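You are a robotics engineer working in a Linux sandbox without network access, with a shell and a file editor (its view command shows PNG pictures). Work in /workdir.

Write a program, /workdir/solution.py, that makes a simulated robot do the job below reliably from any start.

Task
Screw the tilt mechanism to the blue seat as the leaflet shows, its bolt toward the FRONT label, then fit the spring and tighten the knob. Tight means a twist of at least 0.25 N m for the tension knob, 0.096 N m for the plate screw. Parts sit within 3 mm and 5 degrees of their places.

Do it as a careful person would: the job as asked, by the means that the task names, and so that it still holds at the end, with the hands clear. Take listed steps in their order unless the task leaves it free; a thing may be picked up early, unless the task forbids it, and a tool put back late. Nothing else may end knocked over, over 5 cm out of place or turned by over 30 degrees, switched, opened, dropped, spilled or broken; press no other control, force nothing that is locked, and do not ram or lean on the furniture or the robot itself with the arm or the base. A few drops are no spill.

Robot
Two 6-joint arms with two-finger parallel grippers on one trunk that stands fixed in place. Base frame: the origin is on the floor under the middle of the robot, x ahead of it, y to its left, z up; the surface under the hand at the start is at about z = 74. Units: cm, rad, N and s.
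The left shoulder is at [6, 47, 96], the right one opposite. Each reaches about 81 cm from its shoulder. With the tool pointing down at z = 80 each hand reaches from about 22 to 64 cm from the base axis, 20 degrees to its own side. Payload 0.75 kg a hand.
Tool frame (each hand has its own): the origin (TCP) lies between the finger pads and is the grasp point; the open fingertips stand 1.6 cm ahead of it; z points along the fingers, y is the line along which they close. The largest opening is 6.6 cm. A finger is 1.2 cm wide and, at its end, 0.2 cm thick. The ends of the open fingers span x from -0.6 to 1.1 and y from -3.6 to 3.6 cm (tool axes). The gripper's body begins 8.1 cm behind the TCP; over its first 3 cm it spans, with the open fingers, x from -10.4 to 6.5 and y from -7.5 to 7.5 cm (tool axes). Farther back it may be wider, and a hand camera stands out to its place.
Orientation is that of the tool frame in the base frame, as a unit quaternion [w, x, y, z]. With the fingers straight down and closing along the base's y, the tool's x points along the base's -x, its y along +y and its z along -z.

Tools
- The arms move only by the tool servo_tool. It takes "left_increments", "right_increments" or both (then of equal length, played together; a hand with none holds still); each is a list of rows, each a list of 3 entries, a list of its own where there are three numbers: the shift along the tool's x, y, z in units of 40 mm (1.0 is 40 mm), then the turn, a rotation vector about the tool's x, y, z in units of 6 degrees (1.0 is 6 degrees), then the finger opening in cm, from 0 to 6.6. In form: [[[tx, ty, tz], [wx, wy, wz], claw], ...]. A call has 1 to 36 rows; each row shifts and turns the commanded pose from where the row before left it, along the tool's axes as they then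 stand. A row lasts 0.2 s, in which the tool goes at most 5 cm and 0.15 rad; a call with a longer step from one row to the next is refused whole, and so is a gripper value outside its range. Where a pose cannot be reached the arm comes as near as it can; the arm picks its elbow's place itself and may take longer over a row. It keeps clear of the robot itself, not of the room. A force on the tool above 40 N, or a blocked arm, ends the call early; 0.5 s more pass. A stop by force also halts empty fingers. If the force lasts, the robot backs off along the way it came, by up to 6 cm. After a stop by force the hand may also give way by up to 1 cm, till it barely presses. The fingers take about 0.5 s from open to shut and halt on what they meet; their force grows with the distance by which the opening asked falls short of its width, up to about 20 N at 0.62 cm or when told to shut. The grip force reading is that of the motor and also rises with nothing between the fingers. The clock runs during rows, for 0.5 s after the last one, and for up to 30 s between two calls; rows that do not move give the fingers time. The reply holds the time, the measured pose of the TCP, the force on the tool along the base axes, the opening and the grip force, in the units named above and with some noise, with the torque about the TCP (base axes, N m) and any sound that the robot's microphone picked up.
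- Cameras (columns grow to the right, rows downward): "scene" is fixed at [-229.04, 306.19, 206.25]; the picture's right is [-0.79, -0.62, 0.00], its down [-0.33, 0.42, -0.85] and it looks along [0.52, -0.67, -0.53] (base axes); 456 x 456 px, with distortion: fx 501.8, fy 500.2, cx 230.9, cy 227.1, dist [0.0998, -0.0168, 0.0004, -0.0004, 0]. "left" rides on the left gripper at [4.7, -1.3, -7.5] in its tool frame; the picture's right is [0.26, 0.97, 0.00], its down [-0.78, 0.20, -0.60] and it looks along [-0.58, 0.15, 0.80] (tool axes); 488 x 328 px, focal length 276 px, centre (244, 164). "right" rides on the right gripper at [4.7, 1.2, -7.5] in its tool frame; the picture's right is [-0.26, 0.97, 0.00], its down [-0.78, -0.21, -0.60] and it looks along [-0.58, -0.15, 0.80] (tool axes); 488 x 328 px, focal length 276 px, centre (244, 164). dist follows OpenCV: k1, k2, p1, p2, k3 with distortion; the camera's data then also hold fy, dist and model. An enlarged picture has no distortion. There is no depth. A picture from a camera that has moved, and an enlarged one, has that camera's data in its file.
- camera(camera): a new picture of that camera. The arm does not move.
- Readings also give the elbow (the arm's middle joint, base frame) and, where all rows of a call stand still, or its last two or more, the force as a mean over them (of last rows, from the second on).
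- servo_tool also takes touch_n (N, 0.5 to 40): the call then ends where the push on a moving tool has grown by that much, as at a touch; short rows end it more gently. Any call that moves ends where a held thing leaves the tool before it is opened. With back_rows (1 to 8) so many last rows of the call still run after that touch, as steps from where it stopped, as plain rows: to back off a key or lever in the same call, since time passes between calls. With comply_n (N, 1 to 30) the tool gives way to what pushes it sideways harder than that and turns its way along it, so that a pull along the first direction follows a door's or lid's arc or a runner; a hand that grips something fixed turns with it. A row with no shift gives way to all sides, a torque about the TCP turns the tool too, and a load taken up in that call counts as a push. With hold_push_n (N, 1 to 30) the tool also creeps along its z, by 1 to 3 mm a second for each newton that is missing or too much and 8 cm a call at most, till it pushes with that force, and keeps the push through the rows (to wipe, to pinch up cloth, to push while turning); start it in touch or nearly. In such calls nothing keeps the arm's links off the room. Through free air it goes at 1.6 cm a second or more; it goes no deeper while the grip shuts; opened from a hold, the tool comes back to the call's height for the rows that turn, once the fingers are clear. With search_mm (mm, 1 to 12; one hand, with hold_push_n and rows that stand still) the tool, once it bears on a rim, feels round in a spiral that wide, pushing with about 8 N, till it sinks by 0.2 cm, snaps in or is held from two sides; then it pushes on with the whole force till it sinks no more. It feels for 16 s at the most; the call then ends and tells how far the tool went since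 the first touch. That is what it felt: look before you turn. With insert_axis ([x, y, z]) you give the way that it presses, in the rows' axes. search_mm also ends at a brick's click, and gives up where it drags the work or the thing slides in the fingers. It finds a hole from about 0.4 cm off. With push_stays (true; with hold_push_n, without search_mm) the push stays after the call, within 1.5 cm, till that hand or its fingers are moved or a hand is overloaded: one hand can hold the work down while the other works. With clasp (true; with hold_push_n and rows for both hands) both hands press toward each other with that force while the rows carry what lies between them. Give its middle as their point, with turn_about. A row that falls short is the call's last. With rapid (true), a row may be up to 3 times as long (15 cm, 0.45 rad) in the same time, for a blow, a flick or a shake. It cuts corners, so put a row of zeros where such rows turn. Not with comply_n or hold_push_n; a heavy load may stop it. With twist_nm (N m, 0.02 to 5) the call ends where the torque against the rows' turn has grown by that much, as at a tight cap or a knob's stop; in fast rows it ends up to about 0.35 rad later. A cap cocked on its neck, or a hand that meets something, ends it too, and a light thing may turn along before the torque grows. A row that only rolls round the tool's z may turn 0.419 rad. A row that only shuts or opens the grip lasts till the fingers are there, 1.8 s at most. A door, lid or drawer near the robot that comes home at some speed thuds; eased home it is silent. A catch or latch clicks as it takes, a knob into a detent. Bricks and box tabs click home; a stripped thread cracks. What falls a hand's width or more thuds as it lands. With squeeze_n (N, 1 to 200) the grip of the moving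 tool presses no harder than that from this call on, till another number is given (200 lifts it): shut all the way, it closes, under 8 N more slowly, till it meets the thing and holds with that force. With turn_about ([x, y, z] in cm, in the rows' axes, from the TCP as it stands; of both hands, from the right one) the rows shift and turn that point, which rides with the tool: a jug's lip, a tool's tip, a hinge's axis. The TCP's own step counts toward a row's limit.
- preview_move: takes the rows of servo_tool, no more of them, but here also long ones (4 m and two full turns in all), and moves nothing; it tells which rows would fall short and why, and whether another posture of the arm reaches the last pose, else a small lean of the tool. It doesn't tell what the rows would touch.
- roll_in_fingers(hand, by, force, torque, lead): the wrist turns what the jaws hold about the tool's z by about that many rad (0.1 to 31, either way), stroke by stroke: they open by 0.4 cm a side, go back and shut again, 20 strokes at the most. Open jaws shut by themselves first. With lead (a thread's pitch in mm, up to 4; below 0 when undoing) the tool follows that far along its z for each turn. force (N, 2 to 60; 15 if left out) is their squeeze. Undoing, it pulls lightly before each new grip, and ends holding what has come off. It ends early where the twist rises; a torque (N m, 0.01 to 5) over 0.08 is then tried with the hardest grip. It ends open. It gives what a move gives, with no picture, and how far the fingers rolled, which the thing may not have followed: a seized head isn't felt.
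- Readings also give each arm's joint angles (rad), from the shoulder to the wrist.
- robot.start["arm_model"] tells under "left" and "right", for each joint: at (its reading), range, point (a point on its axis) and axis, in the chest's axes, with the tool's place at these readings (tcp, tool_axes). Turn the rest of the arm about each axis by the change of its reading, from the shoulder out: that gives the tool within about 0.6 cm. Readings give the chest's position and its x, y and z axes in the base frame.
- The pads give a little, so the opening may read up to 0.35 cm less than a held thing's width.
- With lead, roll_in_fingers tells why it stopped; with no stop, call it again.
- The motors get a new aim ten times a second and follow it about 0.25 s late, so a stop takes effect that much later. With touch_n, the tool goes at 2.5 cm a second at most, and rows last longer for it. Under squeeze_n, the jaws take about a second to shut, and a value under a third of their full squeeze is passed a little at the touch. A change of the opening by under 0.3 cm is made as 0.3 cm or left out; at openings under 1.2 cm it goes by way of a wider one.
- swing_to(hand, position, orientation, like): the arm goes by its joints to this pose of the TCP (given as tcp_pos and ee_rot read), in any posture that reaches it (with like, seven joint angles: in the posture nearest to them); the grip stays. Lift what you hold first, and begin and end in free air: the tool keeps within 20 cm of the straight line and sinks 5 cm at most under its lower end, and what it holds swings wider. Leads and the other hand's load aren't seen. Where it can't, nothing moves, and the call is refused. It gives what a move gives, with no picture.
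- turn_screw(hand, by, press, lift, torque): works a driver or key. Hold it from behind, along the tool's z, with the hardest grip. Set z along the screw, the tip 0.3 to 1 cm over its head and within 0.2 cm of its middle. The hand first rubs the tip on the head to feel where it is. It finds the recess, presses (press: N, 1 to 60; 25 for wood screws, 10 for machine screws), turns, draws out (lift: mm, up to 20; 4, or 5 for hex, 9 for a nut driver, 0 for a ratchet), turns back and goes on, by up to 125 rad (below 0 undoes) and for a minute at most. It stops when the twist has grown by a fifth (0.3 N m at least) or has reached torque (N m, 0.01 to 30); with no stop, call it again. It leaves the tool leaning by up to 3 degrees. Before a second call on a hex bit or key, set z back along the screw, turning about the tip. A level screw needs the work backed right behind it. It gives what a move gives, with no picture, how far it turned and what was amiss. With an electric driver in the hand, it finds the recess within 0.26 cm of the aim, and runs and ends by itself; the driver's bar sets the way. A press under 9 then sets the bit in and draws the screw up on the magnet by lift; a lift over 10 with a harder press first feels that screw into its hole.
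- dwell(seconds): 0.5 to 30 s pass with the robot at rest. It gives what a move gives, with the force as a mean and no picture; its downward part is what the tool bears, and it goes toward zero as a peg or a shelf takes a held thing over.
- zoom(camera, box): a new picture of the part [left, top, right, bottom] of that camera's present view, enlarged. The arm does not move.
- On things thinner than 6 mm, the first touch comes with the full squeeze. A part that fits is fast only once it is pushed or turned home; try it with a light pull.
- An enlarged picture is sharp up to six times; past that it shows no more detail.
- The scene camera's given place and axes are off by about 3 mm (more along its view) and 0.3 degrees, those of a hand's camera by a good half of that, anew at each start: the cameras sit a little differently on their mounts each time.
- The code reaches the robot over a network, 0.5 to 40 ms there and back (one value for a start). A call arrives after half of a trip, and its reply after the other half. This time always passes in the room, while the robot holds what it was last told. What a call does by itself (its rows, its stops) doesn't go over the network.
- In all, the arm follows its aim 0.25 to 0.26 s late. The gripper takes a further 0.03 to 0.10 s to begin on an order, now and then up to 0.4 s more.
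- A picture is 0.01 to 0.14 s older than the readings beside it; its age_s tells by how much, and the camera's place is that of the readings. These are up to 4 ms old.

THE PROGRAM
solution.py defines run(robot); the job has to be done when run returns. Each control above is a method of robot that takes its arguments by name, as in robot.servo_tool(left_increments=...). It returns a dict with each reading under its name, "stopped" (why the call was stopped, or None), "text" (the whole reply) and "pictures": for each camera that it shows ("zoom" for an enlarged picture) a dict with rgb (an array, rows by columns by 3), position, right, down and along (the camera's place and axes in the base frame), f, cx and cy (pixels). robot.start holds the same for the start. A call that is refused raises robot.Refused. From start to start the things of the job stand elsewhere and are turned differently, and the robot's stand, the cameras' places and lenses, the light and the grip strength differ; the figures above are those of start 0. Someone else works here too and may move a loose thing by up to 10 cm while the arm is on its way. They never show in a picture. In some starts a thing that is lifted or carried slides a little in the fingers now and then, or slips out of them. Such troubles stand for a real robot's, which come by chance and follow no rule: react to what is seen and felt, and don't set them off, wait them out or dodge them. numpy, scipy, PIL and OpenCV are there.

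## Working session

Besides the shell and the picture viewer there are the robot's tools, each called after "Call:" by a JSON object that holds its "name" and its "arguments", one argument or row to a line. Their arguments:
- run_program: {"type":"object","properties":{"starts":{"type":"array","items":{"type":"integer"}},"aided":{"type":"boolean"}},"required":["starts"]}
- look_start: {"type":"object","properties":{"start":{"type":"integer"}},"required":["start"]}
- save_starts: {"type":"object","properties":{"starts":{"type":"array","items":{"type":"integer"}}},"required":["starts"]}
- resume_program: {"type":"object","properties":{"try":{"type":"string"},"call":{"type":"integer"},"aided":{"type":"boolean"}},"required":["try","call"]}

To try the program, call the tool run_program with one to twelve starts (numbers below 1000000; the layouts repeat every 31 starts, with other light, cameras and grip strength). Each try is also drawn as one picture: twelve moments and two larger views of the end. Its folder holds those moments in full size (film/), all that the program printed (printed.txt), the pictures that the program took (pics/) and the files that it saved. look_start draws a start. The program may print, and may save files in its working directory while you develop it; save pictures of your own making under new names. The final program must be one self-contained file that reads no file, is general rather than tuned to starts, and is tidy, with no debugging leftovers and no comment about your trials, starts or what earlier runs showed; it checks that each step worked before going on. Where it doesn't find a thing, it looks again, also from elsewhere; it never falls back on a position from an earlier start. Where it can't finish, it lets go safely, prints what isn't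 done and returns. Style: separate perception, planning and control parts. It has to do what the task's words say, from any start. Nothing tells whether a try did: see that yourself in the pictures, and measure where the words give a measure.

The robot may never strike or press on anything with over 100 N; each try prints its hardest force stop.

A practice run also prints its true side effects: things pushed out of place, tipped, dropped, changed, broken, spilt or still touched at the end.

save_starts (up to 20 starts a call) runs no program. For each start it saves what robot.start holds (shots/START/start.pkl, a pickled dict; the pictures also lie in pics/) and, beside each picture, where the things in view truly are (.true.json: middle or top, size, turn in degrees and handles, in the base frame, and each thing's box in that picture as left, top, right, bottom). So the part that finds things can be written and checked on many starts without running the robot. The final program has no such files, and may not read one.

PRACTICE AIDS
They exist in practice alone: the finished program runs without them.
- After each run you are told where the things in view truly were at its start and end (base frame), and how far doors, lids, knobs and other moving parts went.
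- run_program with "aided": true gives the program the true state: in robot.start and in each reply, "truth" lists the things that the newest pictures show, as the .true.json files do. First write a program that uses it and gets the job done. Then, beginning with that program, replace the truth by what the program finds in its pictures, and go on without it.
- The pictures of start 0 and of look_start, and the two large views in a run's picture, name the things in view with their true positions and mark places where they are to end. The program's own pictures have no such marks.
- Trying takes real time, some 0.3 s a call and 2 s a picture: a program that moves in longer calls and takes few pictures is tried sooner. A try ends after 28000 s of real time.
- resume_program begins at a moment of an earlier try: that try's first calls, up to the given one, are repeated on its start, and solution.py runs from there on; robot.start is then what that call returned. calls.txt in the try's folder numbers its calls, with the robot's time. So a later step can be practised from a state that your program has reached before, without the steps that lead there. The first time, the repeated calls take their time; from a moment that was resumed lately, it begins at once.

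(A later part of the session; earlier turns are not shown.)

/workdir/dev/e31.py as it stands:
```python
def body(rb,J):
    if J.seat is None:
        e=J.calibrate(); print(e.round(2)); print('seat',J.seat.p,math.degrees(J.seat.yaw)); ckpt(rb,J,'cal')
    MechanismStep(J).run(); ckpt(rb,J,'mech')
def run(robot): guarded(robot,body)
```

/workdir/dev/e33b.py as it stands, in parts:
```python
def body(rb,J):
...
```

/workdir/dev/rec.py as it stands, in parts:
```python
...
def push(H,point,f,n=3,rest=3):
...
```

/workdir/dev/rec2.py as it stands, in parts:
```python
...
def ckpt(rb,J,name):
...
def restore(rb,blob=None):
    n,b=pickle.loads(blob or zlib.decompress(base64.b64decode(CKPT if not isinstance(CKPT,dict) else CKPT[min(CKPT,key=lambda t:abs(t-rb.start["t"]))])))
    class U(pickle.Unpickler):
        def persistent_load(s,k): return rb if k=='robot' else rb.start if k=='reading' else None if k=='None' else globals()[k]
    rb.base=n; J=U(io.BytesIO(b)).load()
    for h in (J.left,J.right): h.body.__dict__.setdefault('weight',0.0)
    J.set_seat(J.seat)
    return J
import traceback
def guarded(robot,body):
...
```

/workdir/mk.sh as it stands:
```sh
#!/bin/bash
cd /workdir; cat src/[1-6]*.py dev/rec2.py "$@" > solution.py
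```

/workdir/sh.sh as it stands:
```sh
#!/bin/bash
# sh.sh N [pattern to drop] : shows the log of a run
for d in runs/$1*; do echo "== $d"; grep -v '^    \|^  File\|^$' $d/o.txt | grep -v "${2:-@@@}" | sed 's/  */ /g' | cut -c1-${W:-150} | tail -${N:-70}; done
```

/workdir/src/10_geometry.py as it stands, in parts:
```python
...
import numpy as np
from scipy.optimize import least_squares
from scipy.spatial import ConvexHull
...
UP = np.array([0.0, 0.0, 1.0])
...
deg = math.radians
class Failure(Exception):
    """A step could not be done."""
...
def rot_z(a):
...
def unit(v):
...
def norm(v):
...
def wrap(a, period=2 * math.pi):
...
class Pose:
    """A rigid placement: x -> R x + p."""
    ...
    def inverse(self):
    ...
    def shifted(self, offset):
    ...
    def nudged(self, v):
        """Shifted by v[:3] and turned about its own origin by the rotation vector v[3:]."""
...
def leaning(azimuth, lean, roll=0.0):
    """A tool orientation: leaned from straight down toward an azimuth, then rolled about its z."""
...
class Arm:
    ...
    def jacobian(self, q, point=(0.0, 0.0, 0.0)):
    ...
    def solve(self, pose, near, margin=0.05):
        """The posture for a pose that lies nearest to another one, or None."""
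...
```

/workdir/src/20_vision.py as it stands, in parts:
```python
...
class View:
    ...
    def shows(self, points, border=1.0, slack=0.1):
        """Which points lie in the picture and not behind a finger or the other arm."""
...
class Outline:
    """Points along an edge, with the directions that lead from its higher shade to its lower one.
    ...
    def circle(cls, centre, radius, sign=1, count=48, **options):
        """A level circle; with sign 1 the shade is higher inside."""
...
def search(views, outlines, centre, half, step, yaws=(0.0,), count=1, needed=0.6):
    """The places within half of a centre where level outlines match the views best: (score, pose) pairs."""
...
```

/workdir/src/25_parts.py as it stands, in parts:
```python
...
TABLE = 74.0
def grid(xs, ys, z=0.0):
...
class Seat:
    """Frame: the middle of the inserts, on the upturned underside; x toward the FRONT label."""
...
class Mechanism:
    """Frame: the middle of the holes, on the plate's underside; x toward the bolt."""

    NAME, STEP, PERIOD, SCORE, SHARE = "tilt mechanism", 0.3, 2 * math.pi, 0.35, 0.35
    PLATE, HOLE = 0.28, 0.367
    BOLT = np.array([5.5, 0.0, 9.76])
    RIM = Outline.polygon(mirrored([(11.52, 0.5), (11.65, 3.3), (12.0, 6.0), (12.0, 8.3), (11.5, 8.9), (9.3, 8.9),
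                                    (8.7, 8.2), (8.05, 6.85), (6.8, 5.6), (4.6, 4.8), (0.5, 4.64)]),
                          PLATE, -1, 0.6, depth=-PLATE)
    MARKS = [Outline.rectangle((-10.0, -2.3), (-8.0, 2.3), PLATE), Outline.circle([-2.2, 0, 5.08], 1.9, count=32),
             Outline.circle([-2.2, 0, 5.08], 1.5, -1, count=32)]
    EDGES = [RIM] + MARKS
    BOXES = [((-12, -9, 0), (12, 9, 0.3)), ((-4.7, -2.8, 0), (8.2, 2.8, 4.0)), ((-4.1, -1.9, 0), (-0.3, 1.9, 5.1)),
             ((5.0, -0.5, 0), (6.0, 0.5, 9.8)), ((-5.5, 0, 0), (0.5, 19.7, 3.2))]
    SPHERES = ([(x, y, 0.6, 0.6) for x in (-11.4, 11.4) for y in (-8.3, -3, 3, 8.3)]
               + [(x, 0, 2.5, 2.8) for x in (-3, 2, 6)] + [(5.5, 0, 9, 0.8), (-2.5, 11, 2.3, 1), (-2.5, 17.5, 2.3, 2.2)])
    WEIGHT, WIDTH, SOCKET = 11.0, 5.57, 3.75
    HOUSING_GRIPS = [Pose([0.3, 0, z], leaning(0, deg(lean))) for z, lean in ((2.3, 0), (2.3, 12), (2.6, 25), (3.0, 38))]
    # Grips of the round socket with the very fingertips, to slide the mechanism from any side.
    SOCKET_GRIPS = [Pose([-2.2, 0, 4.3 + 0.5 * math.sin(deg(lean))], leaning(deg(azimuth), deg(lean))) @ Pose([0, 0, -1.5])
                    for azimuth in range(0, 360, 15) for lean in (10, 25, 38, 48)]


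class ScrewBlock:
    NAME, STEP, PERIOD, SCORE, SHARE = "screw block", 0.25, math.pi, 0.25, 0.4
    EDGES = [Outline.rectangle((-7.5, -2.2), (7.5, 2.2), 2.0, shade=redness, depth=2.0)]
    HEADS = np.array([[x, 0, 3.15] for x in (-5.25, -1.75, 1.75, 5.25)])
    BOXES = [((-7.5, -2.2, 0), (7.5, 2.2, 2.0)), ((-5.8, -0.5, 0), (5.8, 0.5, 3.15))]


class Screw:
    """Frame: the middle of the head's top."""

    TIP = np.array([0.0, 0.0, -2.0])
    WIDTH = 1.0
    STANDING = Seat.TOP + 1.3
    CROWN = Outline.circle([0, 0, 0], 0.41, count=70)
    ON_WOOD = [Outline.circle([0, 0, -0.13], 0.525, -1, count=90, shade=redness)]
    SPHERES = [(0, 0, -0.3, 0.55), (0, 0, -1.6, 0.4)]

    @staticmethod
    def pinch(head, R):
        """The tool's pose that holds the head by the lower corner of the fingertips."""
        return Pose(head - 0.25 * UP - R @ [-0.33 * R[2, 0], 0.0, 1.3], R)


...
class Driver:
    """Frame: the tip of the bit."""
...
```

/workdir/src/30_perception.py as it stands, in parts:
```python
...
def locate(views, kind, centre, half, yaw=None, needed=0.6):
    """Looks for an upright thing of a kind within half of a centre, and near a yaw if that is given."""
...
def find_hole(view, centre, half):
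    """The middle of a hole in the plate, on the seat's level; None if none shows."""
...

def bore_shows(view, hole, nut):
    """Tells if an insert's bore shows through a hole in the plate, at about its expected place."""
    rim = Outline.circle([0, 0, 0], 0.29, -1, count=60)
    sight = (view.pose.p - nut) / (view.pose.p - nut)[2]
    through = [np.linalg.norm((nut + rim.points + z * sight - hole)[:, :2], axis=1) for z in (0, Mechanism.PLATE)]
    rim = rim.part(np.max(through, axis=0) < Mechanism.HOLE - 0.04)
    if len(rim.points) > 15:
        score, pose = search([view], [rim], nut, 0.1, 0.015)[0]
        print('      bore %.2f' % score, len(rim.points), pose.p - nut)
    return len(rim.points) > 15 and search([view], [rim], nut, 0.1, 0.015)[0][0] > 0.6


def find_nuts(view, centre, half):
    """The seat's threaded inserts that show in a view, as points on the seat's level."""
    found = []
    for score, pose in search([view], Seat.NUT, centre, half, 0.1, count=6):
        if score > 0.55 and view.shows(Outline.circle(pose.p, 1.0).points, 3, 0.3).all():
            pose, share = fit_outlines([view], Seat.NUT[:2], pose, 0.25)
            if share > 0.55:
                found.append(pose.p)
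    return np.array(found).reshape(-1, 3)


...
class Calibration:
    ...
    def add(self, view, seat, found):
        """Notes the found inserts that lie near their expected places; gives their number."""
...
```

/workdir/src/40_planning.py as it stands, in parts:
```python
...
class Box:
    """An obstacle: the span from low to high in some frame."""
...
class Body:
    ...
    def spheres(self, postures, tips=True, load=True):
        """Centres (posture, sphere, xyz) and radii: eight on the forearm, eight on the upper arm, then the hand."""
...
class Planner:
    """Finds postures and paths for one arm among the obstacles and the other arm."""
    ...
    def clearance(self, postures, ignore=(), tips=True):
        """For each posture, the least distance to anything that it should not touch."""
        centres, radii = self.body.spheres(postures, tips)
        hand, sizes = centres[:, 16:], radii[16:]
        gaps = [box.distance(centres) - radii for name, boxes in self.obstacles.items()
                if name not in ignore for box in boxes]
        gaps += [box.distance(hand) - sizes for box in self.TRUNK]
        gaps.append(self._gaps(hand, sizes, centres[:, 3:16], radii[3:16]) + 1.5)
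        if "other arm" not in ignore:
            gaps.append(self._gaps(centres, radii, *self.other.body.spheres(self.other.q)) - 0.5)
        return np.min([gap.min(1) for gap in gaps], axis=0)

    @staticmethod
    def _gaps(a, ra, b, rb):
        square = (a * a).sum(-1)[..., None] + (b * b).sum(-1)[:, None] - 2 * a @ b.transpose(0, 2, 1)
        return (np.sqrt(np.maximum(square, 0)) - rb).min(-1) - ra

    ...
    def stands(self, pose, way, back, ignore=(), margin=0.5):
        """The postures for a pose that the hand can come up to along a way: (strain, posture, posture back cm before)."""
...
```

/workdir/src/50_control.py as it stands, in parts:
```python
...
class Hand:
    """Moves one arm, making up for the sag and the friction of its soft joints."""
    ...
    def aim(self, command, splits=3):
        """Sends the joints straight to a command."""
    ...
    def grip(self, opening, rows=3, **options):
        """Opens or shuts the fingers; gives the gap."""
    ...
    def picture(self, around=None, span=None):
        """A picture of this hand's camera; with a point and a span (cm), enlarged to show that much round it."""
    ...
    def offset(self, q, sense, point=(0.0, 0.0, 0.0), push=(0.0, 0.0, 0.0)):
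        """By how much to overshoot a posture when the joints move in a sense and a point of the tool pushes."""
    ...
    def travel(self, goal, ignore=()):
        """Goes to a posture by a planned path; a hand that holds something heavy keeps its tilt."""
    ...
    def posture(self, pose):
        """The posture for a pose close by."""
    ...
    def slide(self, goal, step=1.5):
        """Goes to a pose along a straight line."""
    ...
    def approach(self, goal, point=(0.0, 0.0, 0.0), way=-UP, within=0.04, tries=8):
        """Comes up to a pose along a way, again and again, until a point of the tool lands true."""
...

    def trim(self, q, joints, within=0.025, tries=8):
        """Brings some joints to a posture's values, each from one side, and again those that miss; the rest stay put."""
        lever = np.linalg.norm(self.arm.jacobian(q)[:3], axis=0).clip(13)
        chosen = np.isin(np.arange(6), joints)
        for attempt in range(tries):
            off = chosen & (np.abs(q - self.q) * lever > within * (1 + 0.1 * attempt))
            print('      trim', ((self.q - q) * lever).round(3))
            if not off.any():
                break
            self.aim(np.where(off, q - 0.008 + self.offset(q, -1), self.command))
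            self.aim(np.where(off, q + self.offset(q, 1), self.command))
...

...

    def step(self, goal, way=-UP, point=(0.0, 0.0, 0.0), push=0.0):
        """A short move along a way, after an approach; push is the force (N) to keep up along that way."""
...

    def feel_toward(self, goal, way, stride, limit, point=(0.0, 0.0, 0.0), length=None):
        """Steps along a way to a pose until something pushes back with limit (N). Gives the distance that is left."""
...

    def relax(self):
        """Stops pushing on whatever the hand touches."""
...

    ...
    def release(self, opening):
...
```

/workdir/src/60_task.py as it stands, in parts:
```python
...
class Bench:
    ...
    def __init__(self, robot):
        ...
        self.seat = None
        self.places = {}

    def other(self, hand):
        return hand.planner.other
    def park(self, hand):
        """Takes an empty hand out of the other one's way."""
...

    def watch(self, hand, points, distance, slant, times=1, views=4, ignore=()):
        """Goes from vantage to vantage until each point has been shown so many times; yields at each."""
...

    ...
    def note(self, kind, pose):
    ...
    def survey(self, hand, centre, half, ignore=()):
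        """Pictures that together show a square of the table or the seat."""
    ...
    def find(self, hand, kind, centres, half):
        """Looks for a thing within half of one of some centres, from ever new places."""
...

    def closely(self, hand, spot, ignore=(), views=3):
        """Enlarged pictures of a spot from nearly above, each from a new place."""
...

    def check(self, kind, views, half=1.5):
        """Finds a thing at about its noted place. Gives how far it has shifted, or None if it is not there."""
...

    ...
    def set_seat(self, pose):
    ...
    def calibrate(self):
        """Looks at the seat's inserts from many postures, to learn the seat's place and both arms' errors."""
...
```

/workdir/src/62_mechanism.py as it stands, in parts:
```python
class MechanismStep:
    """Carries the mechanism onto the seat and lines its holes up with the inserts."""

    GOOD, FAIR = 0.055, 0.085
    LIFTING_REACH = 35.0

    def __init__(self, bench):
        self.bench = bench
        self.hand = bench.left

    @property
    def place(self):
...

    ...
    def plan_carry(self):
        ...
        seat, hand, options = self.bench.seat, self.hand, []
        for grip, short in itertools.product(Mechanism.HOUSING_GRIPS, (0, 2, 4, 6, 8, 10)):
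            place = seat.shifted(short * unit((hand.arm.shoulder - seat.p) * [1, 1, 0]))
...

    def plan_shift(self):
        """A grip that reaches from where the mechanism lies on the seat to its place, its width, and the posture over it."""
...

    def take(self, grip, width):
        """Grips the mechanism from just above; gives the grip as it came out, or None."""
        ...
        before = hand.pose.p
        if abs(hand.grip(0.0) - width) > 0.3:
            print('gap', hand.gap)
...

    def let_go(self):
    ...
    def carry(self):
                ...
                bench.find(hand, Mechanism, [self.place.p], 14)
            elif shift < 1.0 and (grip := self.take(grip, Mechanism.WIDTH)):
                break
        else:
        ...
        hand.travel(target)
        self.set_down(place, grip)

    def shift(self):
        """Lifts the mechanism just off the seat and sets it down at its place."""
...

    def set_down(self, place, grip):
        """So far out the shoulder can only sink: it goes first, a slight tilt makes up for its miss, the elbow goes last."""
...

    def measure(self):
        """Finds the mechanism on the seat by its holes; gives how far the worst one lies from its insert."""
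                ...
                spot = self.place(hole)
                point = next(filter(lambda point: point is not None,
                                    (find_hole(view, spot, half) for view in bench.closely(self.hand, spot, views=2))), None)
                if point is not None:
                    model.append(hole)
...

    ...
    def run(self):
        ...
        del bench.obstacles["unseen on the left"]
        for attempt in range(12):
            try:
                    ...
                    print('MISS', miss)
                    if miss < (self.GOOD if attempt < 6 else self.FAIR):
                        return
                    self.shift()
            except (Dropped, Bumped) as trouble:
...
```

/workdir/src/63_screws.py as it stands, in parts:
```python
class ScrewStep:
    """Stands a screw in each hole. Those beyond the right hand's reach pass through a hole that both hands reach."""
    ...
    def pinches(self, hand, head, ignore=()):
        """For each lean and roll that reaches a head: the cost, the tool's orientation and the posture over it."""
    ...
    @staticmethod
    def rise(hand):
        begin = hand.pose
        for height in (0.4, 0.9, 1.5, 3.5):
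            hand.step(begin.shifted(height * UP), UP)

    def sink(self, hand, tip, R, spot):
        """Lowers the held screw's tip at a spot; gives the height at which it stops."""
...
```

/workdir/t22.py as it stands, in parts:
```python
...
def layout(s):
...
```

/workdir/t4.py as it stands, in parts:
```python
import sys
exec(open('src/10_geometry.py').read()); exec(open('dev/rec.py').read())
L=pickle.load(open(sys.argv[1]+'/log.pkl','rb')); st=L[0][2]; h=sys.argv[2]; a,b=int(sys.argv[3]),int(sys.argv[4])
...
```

```bash
cd /workdir; python - <<'E'
s=open('src/50_control.py').read()
old=s[s.index("    def trim(self"):s.index("    def step(self")]
s=s.replace(old,'')
s=s.replace('''    def relax(self):''','''    def shove(self, point, way, distance, room=2.0):
        """Pushes what a point of the tool meets within room by a distance, then backs off. Gives how far that went.

        The arm is a soft spring: it is wound up in steps no longer than what is left to go, so nothing overshoots.
        """
        begin, J = self.pose, self.arm.jacobian(self.q, point)
        give = way @ J[:3] @ (J[:3].T @ way / self.STIFFNESS)
        sense = np.clip(np.linalg.solve(J, np.r_[way, 0, 0, 0]) / 0.002, -1, 1)
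        wound = gone = moved = 0.0
        touched = False
        while moved < distance - 0.03 and wound / give < 22 and (touched or gone < room):
            step = float(np.clip(0.7 * (distance - moved), 0.07, 0.6)) if touched else min(0.3, 2 * give)
            q = self.posture(begin.shifted((gone + step) * way))
            self.aim(q + self.offset(q, sense, point, wound / give * way))
            went = (self.pose(point) - begin(point)) @ way - gone
            gone, wound = gone + went, wound + step - went
            if touched and went > 0.35 * step:
                moved += went
            touched = touched or wound / give > 1.5
            print('      shove F %.1f step %.2f went %.3f moved %.2f' % (wound / give, step, went, moved), (self.pose(point) - begin(point) - gone * way).round(2))
        self.step(begin.shifted(gone * way), -way)
        self.step(begin.shifted((gone - 0.8) * way), -way)
        return moved

    def relax(self):''')
open('src/50_control.py','w').write(s)

s=open('src/25_parts.py').read()
old=s[s.index("    # Grips of the round socket"):s.index("class ScrewBlock")]
s=s.replace(old,'''    # Places on the housing's walls that a fingertip can push, and the way of the push.
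    PUSHES = np.array([[(x, -2.8, 3.0), (0, 1, 0)] for x in (-3.9, 0.8, 3.0, 7.4)]
                      + [[(x, 2.8, 3.0), (0, -1, 0)] for x in (1.5, 7.4)]
                      + [[(x, y, 3.0), (way, 0, 0)] for x, way in ((-4.7, 1), (8.2, -1)) for y in (-1.9, 0, 1.9)])
    MIDDLE_OF_WEIGHT, GYRATION = np.array([0.8, 0.6, 0.0]), 11.0


''').replace("WEIGHT, WIDTH, SOCKET = 11.0, 5.57, 3.75","WEIGHT, WIDTH = 11.0, 5.57").replace("HOUSING_GRIPS","GRIPS")
open('src/25_parts.py','w').write(s)

s=open('src/10_geometry.py').read()
s=s.replace("import least_squares","import least_squares, nnls")
open('src/10_geometry.py','w').write(s)

s=open('src/62_mechanism.py').read()
s=s.replace("HOUSING_GRIPS","GRIPS")
old=s[s.index("    def plan_shift"):s.index("    def take(")]
s=s.replace(old,'''    def pushers(self, spot, way):
        """For each hand that can push at a spot with its shut fingers: the cost, its pose before, and the posture over it."""
        found = {}
        for hand in (self.bench.left, self.bench.right):
            opening, hand.body.opening = hand.body.opening, 0.0
            for turn, lean, roll in itertools.product(range(-90, 91, 30), (0, 14, 28, 40, 50), (0, 90, 180, 270)):
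                R = leaning(math.atan2(way[1], way[0]) + deg(turn), deg(lean), deg(roll))
                pose = Pose(spot - 1.2 * way - R @ self.FINGERTIP, R)
                for strain, q, over in hand.planner.stands(pose, -UP, 3.0, ["other arm"], 0.7)[:1]:
                    cost = strain + (lean / 50) ** 2 + 0.1 * np.abs(q[3:]).sum() + 0.5 * (hand is not self.hand)
                    if cost < found.get(hand, (math.inf,))[0]:
                        found[hand] = cost, hand, pose, over
            hand.body.opening = opening
        return sorted(found.values(), key=lambda pusher: pusher[0])

    def plan_push(self):
        """The first of a few pushes that together bring the mechanism to its place: its pusher, way and length."""
        place, seat = self.place, self.bench.seat
        middle, arm = Mechanism.MIDDLE_OF_WEIGHT, norm(Seat.HOLES[0])
        wanted = np.r_[place.inverse()(seat(middle))[:2] - middle[:2], arm * wrap(seat.yaw - place.yaw)]
        spots, ways = Mechanism.PUSHES[:, 0], Mechanism.PUSHES[:, 1]
        levers = np.cross(spots - middle, ways)[:, 2]
        effects = np.c_[ways[:, :2], arm * levers / Mechanism.GYRATION ** 2]
        usable = np.ones(len(spots), bool)
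        while usable.any():
            amounts = nnls(np.vstack([effects.T, np.full(len(spots), 0.06)]) * usable, np.r_[wanted, 0])[0]
            k = int((amounts * (1 + np.abs(levers) / 4)).argmax())
            way = place.R @ ways[k]
            pushers = self.pushers(place(spots[k]), way)
            print('plan', wanted, amounts.round(2), k, [(p[1].name, round(p[0], 1)) for p in pushers])
            if pushers and amounts[k] > 0:
                length = min(amounts[k], 3.0)
                self.expected = np.r_[place.R[:2, :2] @ effects[k, :2], 0, 0, 0, effects[k, 2] / arm] * length
                return pushers[0][1:], way, length * (1 + (levers[k] / Mechanism.GYRATION) ** 2)
            usable[k if amounts[k] > 0 else slice(None)] = False
        raise Failure("no hand reaches to push the mechanism into place")

''')
old=s[s.index("    def shift(self)"):s.index("    def measure(self)")]
s=s.replace(old,'''    def push(self):
        (hand, pose, over), way, length = self.plan_push()
        bench = self.bench
        bench.make_room(hand, over)
        hand.grip(0.0)
        hand.travel(over)
        hand.approach(pose.shifted(0.6 * UP), self.FINGERTIP, within=0.1, tries=2)
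        hand.step(pose)
        moved = hand.shove(self.FINGERTIP, way, length)
        print('pushed', hand.name, pose.R[:, 2], way, '%.2f of %.2f' % (moved, length), self.expected * moved / length)
        bench.note(Mechanism, self.place.nudged(self.expected * moved / length))
        hand.slide(hand.pose.shifted(3 * UP))
        hand.grip(Hand.OPEN)
        if hand is not self.hand:
            bench.park(hand)

''')
s=s.replace('''        self.set_down(place, grip)
''','''        hand.slide((place @ grip).shifted(-0.2 * UP), 0.4)
        hand.body.weight = 0.0
        hand.relax()
        lies = hand.pose @ grip.inverse()
        print('lies', lies.p - place.p, lies.yaw - place.yaw)
        bench.note(Mechanism, Pose([*lies.p[:2], Seat.TOP], rot_z(lies.yaw)))
        self.let_go()
''').replace("self.shift()","self.push()").replace("LIFTING_REACH = 35.0","LIFTING_REACH = 35.0\n    FINGERTIP = np.array([0.0, 0.0, 1.5])")
s=s.replace("def take(self, grip, width)","def take(self, grip)").replace("- width)","- Mechanism.WIDTH)").replace("self.take(grip, Mechanism.WIDTH)","self.take(grip)")
s=s.replace("range(12)","range(16)").replace("attempt < 6","attempt < 9")
open('src/62_mechanism.py','w').write(s)
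s=open('src/60_task.py').read()
s=s.replace('''    def watch(self''','''    def make_room(self, hand, goal):
        """Parks the other hand if it is near this one's way."""
        way, other = np.linspace(hand.q, goal, 8), self.other(hand)
        if Planner.gaps(*hand.body.spheres(way), *other.body.spheres(other.q)).min() < 10:
            self.park(other)

    def watch(self''')
open('src/60_task.py','w').write(s)
E
sed -i 's/self\._gaps/self.gaps/g; s/def _gaps/def gaps/' src/40_planning.py; sed -i "/print('      hole score/d" src/30_perception.py
cat > t31.py <<'E'
exec(open('t22.py').read().split("if __name__")[0])
for s in (8,4,0,10,2,3,25,1,19):
    B,g=layout(s); B.obstacles.pop('unseen on the left'); B.note(Mechanism,B.seat); M=MechanismStep(B); t0=time.time()
    print(s,B.seat.p[:2],[''.join('%s%.1f'%(p[1].name[0],p[0]) for p in M.pushers(B.seat(a),B.seat.R@w)) for a,w in Mechanism.PUSHES],'%.1f'%(time.time()-t0))
E
python t31.py
```

```text
8 [41.3 -1.5] ['l0.1r0.7', 'l0.2r0.6', 'l0.2r0.6', 'l0.4r0.7', 'l0.7r0.8', 'r0.7', 'l0.1r1.2', 'l0.2', 'l0.2', 'r0.6', 'r0.7', 'r0.6'] 5.4
4 [45.4  1. ] ['l0.1r0.9', 'l0.2r0.7', 'l0.2r0.7', 'l0.4r0.7', 'l0.9', 'r0.8', 'l0.2r2.2', 'l0.2', 'l0.2', 'r0.7', 'r0.7', 'r0.7'] 4.2
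0 [47.   3.5] ['l0.2r1.0', 'l0.2r0.7', 'l0.2r0.7', 'l0.4r0.7', 'l0.9', 'r1.0', 'l0.2', 'l0.2', 'l0.2', 'r0.7l1.8', 'r0.7', 'r0.7'] 3.9
10 [52.8  0. ] ['l0.2r1.1', 'l0.4r0.9', 'l0.4r0.7', 'r0.7l0.7', '', 'r2.0', 'l0.2', 'l0.3', 'l0.4', 'r0.7', 'r0.7', 'r0.7'] 2.8
2 [52.2  5. ] ['', '', '', 'l0.5', 'l0.2r1.3', 'l0.2r2.2', 'r1.1', 'r0.9', 'r0.9l1.4', 'l0.2', 'l0.2', 'l0.2'] 2.4
3 [56.9  4.7] ['l0.2r2.3', 'l0.4r1.3', 'l0.5r1.3', 'l0.8r0.9', '', '', 'l0.2', 'l0.4', 'l0.4', 'r0.9', 'r0.9', 'r1.3'] 2.0
25 [57.1  0.2] ['l0.4r1.5', 'l0.7r1.0', 'l0.8r0.9', 'r0.7l1.4', '', '', 'l0.4', 'l0.4', 'l0.6', 'r0.7', 'r0.9', 'r0.9'] 2.1
1 [60.9  6.3] ['l0.4', 'l0.4r2.3', 'l0.6r2.0', 'l0.9r1.3', '', '', 'l0.4', 'l0.4', 'l0.5', 'r1.3', 'r1.5', 'r1.9'] 1.4
19 [57.7  4.4] ['l0.2r2.2', 'l0.4r1.3', 'l0.5r1.3', 'l0.9r0.9', '', '', 'l0.2', 'l0.4', 'l0.4', 'r0.9', 'r1.1', 'r1.2'] 1.9
```

```bash
cd /workdir; python - <<'E'
s=open('src/25_parts.py').read()
s=s.replace('''for y in (-1.9, 0, 1.9)])
''','''for y in (-1.9, 0, 1.9)]
                      + [[(x, 2.8 * side, 3.0), unit((way, -side, 0))] for x, way in ((-4.7, 1), (8.2, -1)) for side in (-1, 1)])
''')
open('src/25_parts.py','w').write(s)
E
sed -i 's/FINGERTIP = np.array(\[0.0, 0.0, 1.5\])/FINGERTIP = np.array([0.0, 0.0, 1.3])/' src/62_mechanism.py; python t31.py | cut -c1-200;  ./par.sh cal dev/e31.py runs/049_start1 runs/049_start2 runs/049_start4 runs/049_start8
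```

```text
8 [41.3 -1.5] ['l0.2r0.7', 'l0.2r0.6', 'l0.2r0.6', 'l0.4r0.7', 'l0.7r0.8', 'r0.7', 'l0.1r1.2', 'l0.2', 'l0.2', 'r0.6', 'r0.7', 'r0.6', 'l0.1r0.7', 'l0.3', 'l0.4r0.6', 'r0.6'] 6.5
4 [45.4  1. ] ['l0.2r0.9', 'l0.2r0.7', 'l0.2r0.7', 'l0.4r0.7', 'l0.9', 'r0.8', 'l0.2r2.3', 'l0.2', 'l0.2', 'r0.7', 'r0.7', 'r0.7', 'l0.1r0.9', 'l0.3', 'l0.4r0.6', 'r0.7'] 5.5
0 [47.   3.5] ['l0.2r1.0', 'l0.2r0.7', 'l0.2r0.7', 'l0.4r0.7', 'l0.9', 'r1.0', 'l0.2', 'l0.2', 'l0.2', 'r0.7l1.8', 'r0.7', 'r0.7', 'l0.1r1.3', 'l0.3', 'l0.4r0.6', 'r0.7'] 5.2
10 [52.8  0. ] ['l0.2r1.1', 'l0.4r0.9', 'l0.4r0.7', 'r0.7l0.8', '', 'r2.1', 'l0.2', 'l0.4', 'l0.4', 'r0.7', 'r0.7', 'r0.7', 'l0.2r1.2', 'l0.4', 'r0.7l1.2', 'r0.9'] 3.7
2 [52.2  5. ] ['', '', '', 'l0.5', 'l0.2r1.3', 'l0.2r2.3', 'r1.1', 'r0.9', 'r0.9l1.5', 'l0.2', 'l0.2', 'l0.2', 'r1.2', 'l0.4r0.9', 'l0.2', 'l0.1r2.5'] 3.5
3 [56.9  4.7] ['l0.2r2.3', 'l0.4r1.3', 'l0.5r1.3', 'l0.8r0.9', '', '', 'l0.2', 'l0.4', 'l0.4', 'r0.9', 'r0.9', 'r1.3', 'l0.2r2.5', 'l0.4', 'l0.8r0.9', 'r1.2'] 3.5
25 [57.1  0.2] ['l0.4r1.5', 'l0.7r1.0', 'l0.8r0.9', 'r0.7l1.5', '', '', 'l0.4', 'l0.4', 'l0.6', 'r0.7', 'r0.9', 'r0.9', 'l0.4r1.7', 'l0.7', 'r0.7l1.7', 'r1.1'] 3.2
1 [60.9  6.3] ['l0.4', 'l0.4r2.4', 'l0.6r2.1', 'l1.0r1.3', '', '', 'l0.4', 'l0.4', 'l0.5', 'r1.3', 'r1.5', 'r2.0', 'l0.3', 'l0.8', 'r1.2l1.2', ''] 2.0
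19 [57.7  4.4] ['l0.2r2.3', 'l0.4r1.4', 'l0.5r1.3', 'r0.9l0.9', '', '', 'l0.2', 'l0.4', 'l0.4', 'r0.9', 'r1.2', 'r1.2', 'l0.2r2.4', 'l0.4', 'r0.9l1.3', ''] 3.7runs/049_start1 call 98
runs/049_start2 call 98
runs/049_start4 call 104
runs/049_start8 call 104
```

Call:
{"name": "resume_program", "arguments": {
  "try": "049_start4",
  "call": 104
}}

```text
start 4: the program ran to its end; ended at 776 s after 651 calls; force stops 0; side effects: none; picture: runs/063_start4/film.png
truly, at the start (base frame, cm): blue typist seat middle [45.4, 1.0, 76.9], turned -89.0 degrees; tilt mechanism middle [43.5, 37.0, 78.9], turned -83.0 degrees; tension spring middle [40.5, -26.6, 76.0], turned -73.0 degrees; tension knob middle [39.0, -35.8, 76.4], turned -82.0 degrees; electric cross screwdriver middle [50.1, -34.8, 89.9], turned -127.0 degrees; way bar (green end pushed in: it drives in; red: o middle [49.7, -34.5, 84.8], slid to 0.5 (shut -0.5, open 0.5); cross screwdriver middle [55.2, -28.2, 84.1], turned -127.0 degrees; screw block middle [26.7, -27.7, 75.0], turned -78.0 degrees; tool block middle [52.7, -31.5, 77.5], turned -127.0 degrees
truly, at the end (base frame, cm): blue typist seat middle [45.4, 1.0, 76.9], turned -89.0 degrees; tilt mechanism middle [50.7, 1.2, 84.7], turned -89.0 degrees; tension spring middle [40.5, -26.6, 76.0], turned -73.0 degrees; tension knob middle [39.0, -35.8, 76.4], turned -82.0 degrees; electric cross screwdriver middle [50.1, -34.8, 89.9], turned -127.0 degrees; leaflet middle [76.6, 5.3, 87.3], turned -92.0 degrees; way bar (green end pushed in: it drives in; red: o middle [49.7, -34.5, 84.8], slid to 0.5 (shut -0.5, open 0.5); cross screwdriver middle [55.2, -28.2, 84.1], turned -127.0 degrees; screw block middle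 [26.7, -27.7, 75.0], turned -78.0 degrees; tool block middle [52.7, -31.5, 77.5], turned -127.0 degrees
truly, parts that move: way bar (green end pushed in: it drives in; red: o slides from -5 (shut) to 5 (open) mm: 5 at the start, 5 to 5 on the way, 5 at the end
Failure("the mechanism's holes could not be lined up")
```

```bash
cd /workdir; N=200 ./sh.sh 063 "shove" | head -50; grep shove runs/063*/o.txt | head -50 | cut -c1-90
```

```text
== runs/063_start4
#137 gap 5.57 [-0.056 0.027 -0.013] [-0.033 0.041 -0.024]
#139 left hand: stopped in row 8 (left hand): the held thing left the tool; the commanded pose is now the measured one
#165 gap 5.57 [-0.268 -0.013 -0.208] [-0.148 0.008 -0.204]
#171 lies [-0.063 -0.174 0.036] 0.0020836357102953507
#187 residual [[0.01, -0.02], [0.01, 0.02], [-0.01, -0.0], [-0.01, -0.0]] [-0.22 -0.095 0. ] 0.004838085622561161
#187 MISS 0.3011639913570599
#187 plan [-0.088 0.218 -0.062] [0.16 0. 0. 0. 0. 0. 0. 0. 0. 0.03 0. 0. 0. 0. 0.08 0. ] 0 [('left', np.float64(0.2)), ('right', np.float64(0.9))]
#208 pushed left [ 0. 0. -1.] [1. 0.018 0. ] 0.19 of 0.19 [ 0.161 0.003 0. 0. 0. -0.006]
#225 residual [[0.01, 0.01], [0.01, 0.01], [0.01, -0.02], [-0.02, -0.0]] [ 0.023 -0.149 0. ] -0.012718953822610457
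#225 MISS 0.28940741694291405
#225 plan [-0.156 -0.013 0.164] [0. 0. 0. 0.11 0. 0. 0. 0. 0. 0. 0. 0.28 0. 0.17 0. 0. ] 11 [('right', np.float64(0.7))]
#249 pushed right [ 0. 0. -1.] [0. 1. 0.] 0.28 of 0.28 [0. 0.272 0. 0. 0. 0.003]
#268 residual [[0.0, -0.01], [0.01, 0.01], [-0.01, 0.0], [0.0, 0.0]] [-0.093 0.247 0. ] -0.011489091862945333
#268 MISS 0.39545878525372413
#268 plan [0.24 0.102 0.148] [0. 0. 0. 0.12 0. 0. 0.23 0. 0. 0. 0. 0. 0. 0.02 0. 0. ] 6 [('left', np.float64(0.2)), ('right', np.float64(2.7))]
#288 pushed left [ 0. 0. -1.] [ 0.001 -1. 0. ] 0.21 of 0.24 [ 0. -0.201 0. 0. 0. 0.004]
#307 residual [[0.0, -0.02], [-0.01, -0.0], [-0.01, 0.0], [0.02, 0.02]] [-0.022 0.039 0. ] -0.006904413703891166
#307 MISS 0.13061605518223424
#307 plan [0.035 0.027 0.089] [0. 0. 0. 0.09 0. 0. 0. 0. 0. 0. 0. 0.03 0. 0.09 0. 0. ] 3 [('left', np.float64(0.4)), ('right', np.float64(0.7))]
#336 pushed left [ 0.237 -0.405 -0.883] [1. 0.006 0. ] 0.22 of 0.12 [0.161 0.001 0. 0. 0. 0.009]
#352 residual [[0.02, -0.01], [-0.02, -0.01], [-0.0, 0.02], [-0.0, 0.01]] [ 0.142 -0.032 0. ] 0.00956500791847148
#352 MISS 0.26437604261127007
#352 plan [-0.029 -0.149 -0.123] [0.01 0. 0. 0. 0. 0.16 0. 0. 0. 0.03 0. 0. 0. 0. 0. 0. ] 5 [('right', np.float64(0.8))]
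#381 pushed right [-0.005 0.242 -0.97 ] [-1. -0.022 0. ] 0.21 of 0.21 [-0.151 -0.003 0. 0. 0. -0.008]
#401 residual [[-0.01, 0.01], [0.01, -0.01], [-0.01, -0.01], [0.01, 0.01]] [-0.072 -0.013 0. ] -0.012625796072621931
#401 MISS 0.23118752156279085
#401 plan [-0.02 0.082 0.163] [0. 0. 0. 0.17 0. 0. 0. 0. 0. 0. 0. 0.1 0. 0.12 0. 0. ] 3 [('left', np.float64(0.4)), ('right', np.float64(0.7))]
#426 pushed left [ 0.235 -0.407 -0.883] [1. 0. 0.] 0.32 of 0.22 [0.235 0. 0. 0. 0. 0.013]
#441 residual [[0.0, 0.0], [-0.02, -0.01], [0.01, -0.01], [0.0, 0.02]] [ 0.103 -0.121 0. ] 0.004877250646084574
#441 MISS 0.22038335628292482
#441 plan [-0.12 -0.105 -0.063] [0. 0. 0. 0. 0. 0. 0. 0. 0. 0.02 0. 0. 0. 0. 0. 0.15] 15 [('right', np.float64(0.7))]
#483 pushed right [ 0.168 0.174 -0.97 ] [-0.719 0.695 0. ] 0.14 of 0.16 [-0.09 0.087 0. 0. 0. -0.004]
#503 residual [[0.02, -0.02], [0.01, -0.01], [-0.03, 0.01], [0.0, 0.02]] [-0.115 0.221 0. ] -0.00792182555644616
#503 MISS 0.343025472622129
#503 plan [0.217 0.12 0.102] [0. 0. 0. 0.09 0. 0. 0.18 0. 0. 0. 0. 0. 0.05 0. 0. 0. ] 6 [('left', np.float64(0.2)), ('right', np.float64(2.5))]
#526 pushed left [ 0. 0. -1.] [ 0.005 -1. 0. ] 0.24 of 0.19 [ 0.001 -0.23 0. 0. 0. 0.005]
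#541 residual [[0.02, 0.0], [0.02, -0.01], [-0.03, 0.01], [-0.01, -0.0]] [-0.069 -0.069 0. ] 0.0029998284331851366
#541 MISS 0.13620963963716046
#541 plan [-0.066 0.068 -0.039] [0.06 0. 0. 0. 0. 0. 0. 0. 0. 0.06 0. 0. 0. 0. 0.02 0. ] 0 [('left', np.float64(0.2)), ('right', np.float64(1.0))]
#560 pushed left [ 0. 0. -1.] [1. 0.016 0. ] 0.08 of 0.07 [ 0.064 0.001 0. 0. 0. -0.002]
#575 residual [[0.03, -0.04], [-0.01, 0.03], [0.0, 0.01], [-0.02, 0.0]] [ 0.025 -0.113 0. ] -0.004124300553274951
#575 MISS 0.15926004247198183
#575 plan [-0.116 -0.02 0.053] [0. 0. 0. 0.02 0. 0. 0. 0. 0. 0. 0. 0.16 0. 0.06 0. 0. ] 11 [('right', np.float64(0.7))]
#601 pushed right [ 0. 0. -1.] [-0.009 1. 0. ] 0.15 of 0.16 [-0.001 0.148 0. 0. 0. 0.002]
#620 residual [[0.02, -0.01], [0.02, -0.0], [-0.04, -0.0], [-0.01, 0.02]] [0.038 0.11 0. ] -0.0005575393492978087
#620 MISS 0.12258594266785394
#620 plan [ 0.109 -0.039 0.007] [0. 0. 0. 0. 0. 0. 0.01 0. 0.06 0. 0. 0. 0. 0.06 0. 0. ] 13 [('left', np.float64(0.3))]
#638 pushed left [ 0.065 -0.233 -0.97 ] [-0.698 -0.716 0. ] 0.04 of 0.06 [-0.025 -0.025 0. 0. 0. 0.001]
#654 residual [[-0.01, -0.0], [-0.01, -0.0], [0.01, 0.03], [0.01, -0.03]] [-0.039 0.107 0. ] 0.0030400664854581816
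#197       shove F -0.1 step 0.30 went 0.346 moved 0.00 [-0.    0.15 -0.11]
#198       shove F 0.4 step 0.30 went 0.110 moved 0.00 [-0.    0.06 -0.04]
#199       shove F 1.1 step 0.30 went 0.061 moved 0.00 [-0.    0.02 -0.02]
#200       shove F 2.0 step 0.30 went 0.014 moved 0.00 [-0.    0.02 -0.02]
#201       shove F 2.3 step 0.13 went 0.027 moved 0.00 [-0.    0.   -0.02]
#202       shove F 2.7 step 0.13 went 0.011 moved 0.00 [ 0.   -0.01  0.  ]
#203       shove F 3.0 step 0.13 went 0.033 moved 0.00 [ 0.   -0.    0.03]
#204       shove F 3.2 step 0.13 went 0.040 moved 0.00 [-0.    0.03  0.05]
#205       shove F 3.3 step 0.13 went 0.121 moved 0.12 [-0.    0.03  0.12]
#206       shove F 3.3 step 0.07 went 0.068 moved 0.19 [-0.    0.03  0.13]
#240       shove F 0.4 step 0.30 went 0.179 moved 0.00 [ 0.03 -0.   -0.12]
#241       shove F 1.3 step 0.30 went 0.008 moved 0.00 [ 0.05 -0.   -0.13]
#242       shove F 2.0 step 0.30 went 0.075 moved 0.00 [ 0.09 -0.   -0.08]
#243       shove F 2.6 step 0.20 went 0.000 moved 0.00 [ 0.09 -0.   -0.08]
#244       shove F 3.2 step 0.20 went 0.015 moved 0.00 [ 0.09 -0.   -0.08]
#245       shove F 3.6 step 0.20 went 0.063 moved 0.00 [ 0.08 -0.   -0.04]
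#246       shove F 3.9 step 0.20 went 0.077 moved 0.08 [ 0.09 -0.   -0.02]
#247       shove F 3.8 step 0.14 went 0.198 moved 0.28 [ 0.08 -0.    0.06]
#278       shove F 1.3 step 0.30 went -0.068 moved 0.00 [-0.02 -0.   -0.15]
#279       shove F 2.3 step 0.30 went 0.024 moved 0.00 [-0.02 -0.   -0.14]
#280       shove F 2.5 step 0.17 went 0.109 moved 0.11 [ 0.03  0.   -0.11]
#281       shove F 2.8 step 0.09 went 0.007 moved 0.11 [ 0.03  0.   -0.11]
#282       shove F 3.2 step 0.09 went -0.006 moved 0.11 [ 0.01  0.   -0.1 ]
#283       shove F 3.4 step 0.09 went 0.032 moved 0.14 [ 0.02  0.   -0.08]
#284       shove F 3.6 step 0.07 went 0.001 moved 0.14 [ 0.02  0.   -0.07]
#285       shove F 3.8 step 0.07 went 0.033 moved 0.17 [ 0.03  0.   -0.07]
#286       shove F 3.9 step 0.07 went 0.037 moved 0.21 [-0.   -0.   -0.06]
#316       shove F 0.5 step 0.30 went 0.087 moved 0.00 [ 0.   -0.03 -0.13]
#317       shove F 0.3 step 0.30 went 0.388 moved 0.00 [-0.    0.11 -0.1 ]
#318       shove F 0.3 step 0.30 went 0.309 moved 0.00 [-0.    0.05 -0.08]
#319       shove F 0.7 step 0.30 went 0.089 moved 0.00 [ 0.   -0.03 -0.04]
#320       shove F 1.3 step 0.30 went 0.023 moved 0.00 [ 0.   -0.06 -0.04]
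#321       shove F 1.9 step 0.30 went 0.042 moved 0.00 [ 0.   -0.12  0.  ]
#322       shove F 2.0 step 0.08 went 0.060 moved 0.06 [ 0.   -0.17  0.01]
#323       shove F 2.1 step 0.07 went 0.000 moved 0.06 [ 0.   -0.17  0.01]
#324       shove F 2.3 step 0.07 went 0.000 moved 0.06 [ 0.   -0.17  0.01]
#325       shove F 2.4 step 0.07 went 0.006 moved 0.06 [ 0.   -0.17  0.01]
#326       shove F 2.5 step 0.07 went 0.011 moved 0.06 [ 0.   -0.17  0.02]
#327       shove F 2.7 step 0.07 went 0.003 moved 0.06 [ 0.   -0.17  0.02]
#328       shove F 2.9 step 0.07 went -0.001 moved 0.06 [ 0.   -0.17  0.02]
#329       shove F 3.0 step 0.07 went 0.007 moved 0.06 [ 0.   -0.18  0.02]
#330       shove F 3.1 step 0.07 went -0.001 moved 0.06 [ 0.   -0.18  0.01]
#331       shove F 3.3 step 0.07 went -0.008 moved 0.06 [ 0.   -0.16  0.02]
#332       shove F 3.5 step 0.07 went 0.002 moved 0.06 [ 0.   -0.17  0.02]
#333       shove F 3.6 step 0.07 went -0.003 moved 0.06 [ 0.   -0.17  0.02]
#334       shove F 3.4 step 0.07 went 0.158 moved 0.22 [ 0.   -0.2   0.06]
#364       shove F -0.1 step 0.30 went 0.321 moved 0.00 [-0.    0.02 -0.15]
#365       shove F -0.3 step 0.30 went 0.352 moved 0.00 [-0.    0.03 -0.14]
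#366       shove F 0.5 step 0.30 went 0.083 moved 0.00 [ 0.   -0.06 -0.07]
#367       shove F 1.2 step 0.30 went 0.096 moved 0.00 [ 0.   -0.13 -0.02]
```

```bash
cd /workdir; python - <<'E'
s=open('src/50_control.py').read()
old=s[s.index("        wound = gone = moved = 0.0"):s.index("        self.step(begin.shifted(gone * way), -way)")]
s=s.replace(old,'''        wound = gone = moved = 0.0
        touch = None
        while moved < distance - 0.03 and wound / give < 15 and (touch is not None or gone < room):
            step = float(np.clip(0.7 * (distance - moved), 0.07, 0.6)) if wound / give > 2 else min(0.25, 2 * give)
            q = self.posture(begin.shifted((gone + step) * way))
            self.aim(q + self.offset(q, sense, point, wound / give * way))
            went = (self.pose(point) - begin(point)) @ way - gone
            gone, wound = gone + went, wound + step - went
            touch = None if wound < max(0.7 * give, 0.14) else gone if touch is None else touch
            moved = 0.0 if touch is None or wound / give < 2 else gone - touch - 0.04
            print('      shove F %.1f step %.2f went %.3f moved %.2f' % (wound / give, step, went, moved), (self.pose(point) - begin(point) - gone * way).round(2))
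''')
open('src/50_control.py','w').write(s)
s=open('src/25_parts.py').read()
s=s.replace("0.0]), 11.0","0.0]), 8.0")
open('src/25_parts.py','w').write(s)
s=open('src/62_mechanism.py').read()
s=s.replace("GOOD, FAIR = 0.055, 0.085","GOOD, FAIR = 0.15, 0.22")
open('src/62_mechanism.py','w').write(s)

s=open('src/30_perception.py').read()
old=s[s.index("def bore_shows"):s.index("def find_nuts")]
s=s.replace(old,'''def find_head(view, centre, half, on_wood):
    """The middle of an upright screw's head, on the level of centre; None if none shows."""
    score, pose = search([view], Screw.ON_WOOD if on_wood else Screw.ON_PLATE, centre, half, 0.02)[0]
    print('      head %.2f' % score, pose.p - centre)
    return pose.p if score > (0.7 if on_wood else 0.45) else None


''')
open('src/30_perception.py','w').write(s)
s=open('src/25_parts.py').read()
s=s.replace('''    CROWN = Outline.circle([0, 0, 0], 0.41, count=70)
''','''    ON_PLATE = [Outline.circle([0, 0, 0], 0.41, count=70), Outline.circle([0, 0, -0.13], 0.525, count=70, glossy=True)]
''')
open('src/25_parts.py','w').write(s)

s=open('src/60_task.py').read()
old=s[s.index("    def closely("):s.index("    def check(")]
s=s.replace(old,'''    def inspect(self, hand, spot, finder, ignore=(), views=2):
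        """Shows a finder enlarged pictures of a spot from nearly above, from new places until it finds something."""
        for _ in self.watch(hand, spot + grid([-1, 1], [-1, 1], 0.3), (14, 24), (0, deg(25)), views, views, ignore):
            found = finder(hand.picture(spot, 3.5))
            if found is not None:
                return found
        return None

    def survey_tools(self):
        """Finds the things that lie to the right of the seat."""
        centre = np.array([self.seat.p[0] + 1, -29.0, TABLE])
        self.park(self.left)
        views, kinds = [], [ToolBlock, ScrewBlock, Spring, Knob]
        for attempt in range(4):
            views += self.survey(self.right, centre, np.array([24, 14]) + 3 * attempt)
            for kind in kinds:
                pose = None if kind in self.places else locate(views, kind, centre, 27 + 3 * attempt)
                if pose is not None:
                    self.note(kind, pose)
            if all(kind in self.places for kind in kinds):
                self.obstacles[Driver.NAME] = [Box([-7, -3, 0], [7, 3, 23], self.places[ToolBlock])]
                del self.obstacles["unseen on the right"]
                return
        raise Failure("not found: " + ", ".join(kind.NAME for kind in kinds if kind not in self.places))

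''')
open('src/60_task.py','w').write(s)

s=open('src/62_mechanism.py').read()
old=s[s.index("                point = next(filter"):s.index("                if point is not None:")]
s=s.replace(old,"                point = bench.inspect(self.hand, spot, lambda view: find_hole(view, spot, half))\n")
open('src/62_mechanism.py','w').write(s)

s=open('src/63_screws.py').read()
s=s[:s.index("    def sink(")]+'''    def put(self, hand, tip, R, over, k):
        """Lowers the held screw into a hole, trying round about if it stops short, and lets go."""
        bench = self.bench
        nut, hole = bench.seat(Seat.HOLES[k]), bench.places[Mechanism](Seat.HOLES[k])
        hand.travel(over)
        for radius, angle in [(0.0, 0)] + [(r, a + 200 * r) for r in (0.17, 0.33) for a in range(0, 360, 60)]:
            spot = nut + 0.3 * (hole - nut) + rot_z(deg(angle))[:, 0] * radius
            goal = Pose(spot - R @ tip, R)
            hand.approach(goal.shifted((Mechanism.PLATE + 0.3) * UP), tip, within=0.05, tries=4)
            first = hand.pose(tip) - spot
            short = hand.feel_toward(goal.shifted(-0.6 * UP), -UP, 0.25, 6.0, tip)
            print('   sink', k, 'hole-nut', (hole - nut)[:2], first, hand.pose(tip) - spot)
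            if short < 0.25:
                hand.release(self.OPENING)
                return self.rise(hand)
            self.rise(hand, (0.4, 0.9))
        raise Failure("a screw does not go into its hole")

    def head_at(self, k):
        return np.r_[self.bench.seat(Seat.HOLES[k])[:2], Screw.STANDING]

    def standing(self, hand, k):
        """Where the head of the screw in a hole shows; None if there is none."""
        head = self.head_at(k)
        return self.bench.inspect(hand, head, lambda view: find_head(view, head, 0.4, False), views=3)

    def next_in_block(self):
        """The head of a screw that is still in the block."""
        bench = self.bench
        for _ in range(3):
            for k in self.stock:
                spot = bench.places[ScrewBlock](ScrewBlock.HEADS[k])
                head = bench.inspect(bench.right, spot, lambda view: find_head(view, spot, 0.8, True), [ScrewBlock.NAME])
                if head is not None:
                    return k, head
            bench.find(bench.right, ScrewBlock, [bench.places[ScrewBlock].p], 12)
        raise Failure("no screw is found in the block")

    def bring(self, hand, head, k):
        """Takes a screw to a hole; tells if it came away."""
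        plan = self.plan(hand, head, self.head_at(k))
        if plan is None:
            raise Failure("a screw is out of reach")
        print('bring', hand.name, k, plan[0], plan[1][0][:, 2], plan[2][0][:, 2], plan[1][0][2, 0])
        tip = self.take(hand, head, *plan[1])
        if tip is not None:
            self.put(hand, tip, *plan[2], k)
            self.heads[k] = self.standing(hand, k)
            print('stands', k, self.heads[k])
        return tip is not None

    def run(self):
        bench = self.bench
        left, right = bench.left, bench.right
        costs = {hand: [min((cost for cost, _, _ in self.pinches(hand, self.head_at(k)).values()), default=99)
                        for k in range(4)] for hand in (left, right)}
        station = int(np.add(costs[left], costs[right]).argmin())
        remote = [k for k in range(4) if k != station and costs[right][k] > costs[left][k] + 1.5]
        order = remote + [k for k in range(4) if k not in remote and k != station] + [station]
        print(np.round(costs[left], 1), np.round(costs[right], 1), station, order)
        for _ in range(14):
            k = next((k for k in order if self.heads[k] is None), None)
            if k is None:
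                return
            if k in remote and self.heads[station] is not None:
                bench.park(right)
                if self.bring(left, self.heads[station], k):
                    self.heads[station] = None
                bench.park(left)
            else:
                slot, head = self.next_in_block()
                if self.bring(right, head, station if k in remote else k):
                    self.stock.remove(slot)
        raise Failure("not all screws could be set in")
'''
s=s.replace('''        self.bench = bench
''','''        self.bench = bench
        self.stock = [0, 1, 2, 3]
        self.heads = bench.heads
''').replace('''    def rise(hand):
        begin = hand.pose
        for height in (0.4, 0.9, 1.5, 3.5):''','''    def rise(hand, heights=(0.4, 0.9, 1.5, 3.5)):
        begin = hand.pose
        for height in heights:''')
open('src/63_screws.py','w').write(s)
s=open('src/60_task.py').read()
s=s.replace("        self.places = {}\n","        self.places = {}\n        self.heads = [None] * 4\n")
open('src/60_task.py','w').write(s)
s=open('dev/rec2.py').read()
s=s.replace("    J.set_seat(J.seat)\n","    J.set_seat(J.seat); J.__dict__.setdefault('heads',[None]*4)\n")
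open('dev/rec2.py','w').write(s)
E
cat > dev/e34.py <<'E'
def body(rb,J):
    done=J.__dict__.setdefault('done',[])
    for name,f in (('cal',lambda:print(J.calibrate().round(2),J.seat.p)),('mech',lambda:MechanismStep(J).run()),('right',J.survey_tools),('screws',lambda:ScrewStep(J).run())):
        if name not in done:
            f(); done.append(name); ckpt(rb,J,name)
def run(robot): guarded(robot,body)
E
./mk.sh dev/e34.py
```

```text
(no output)
```

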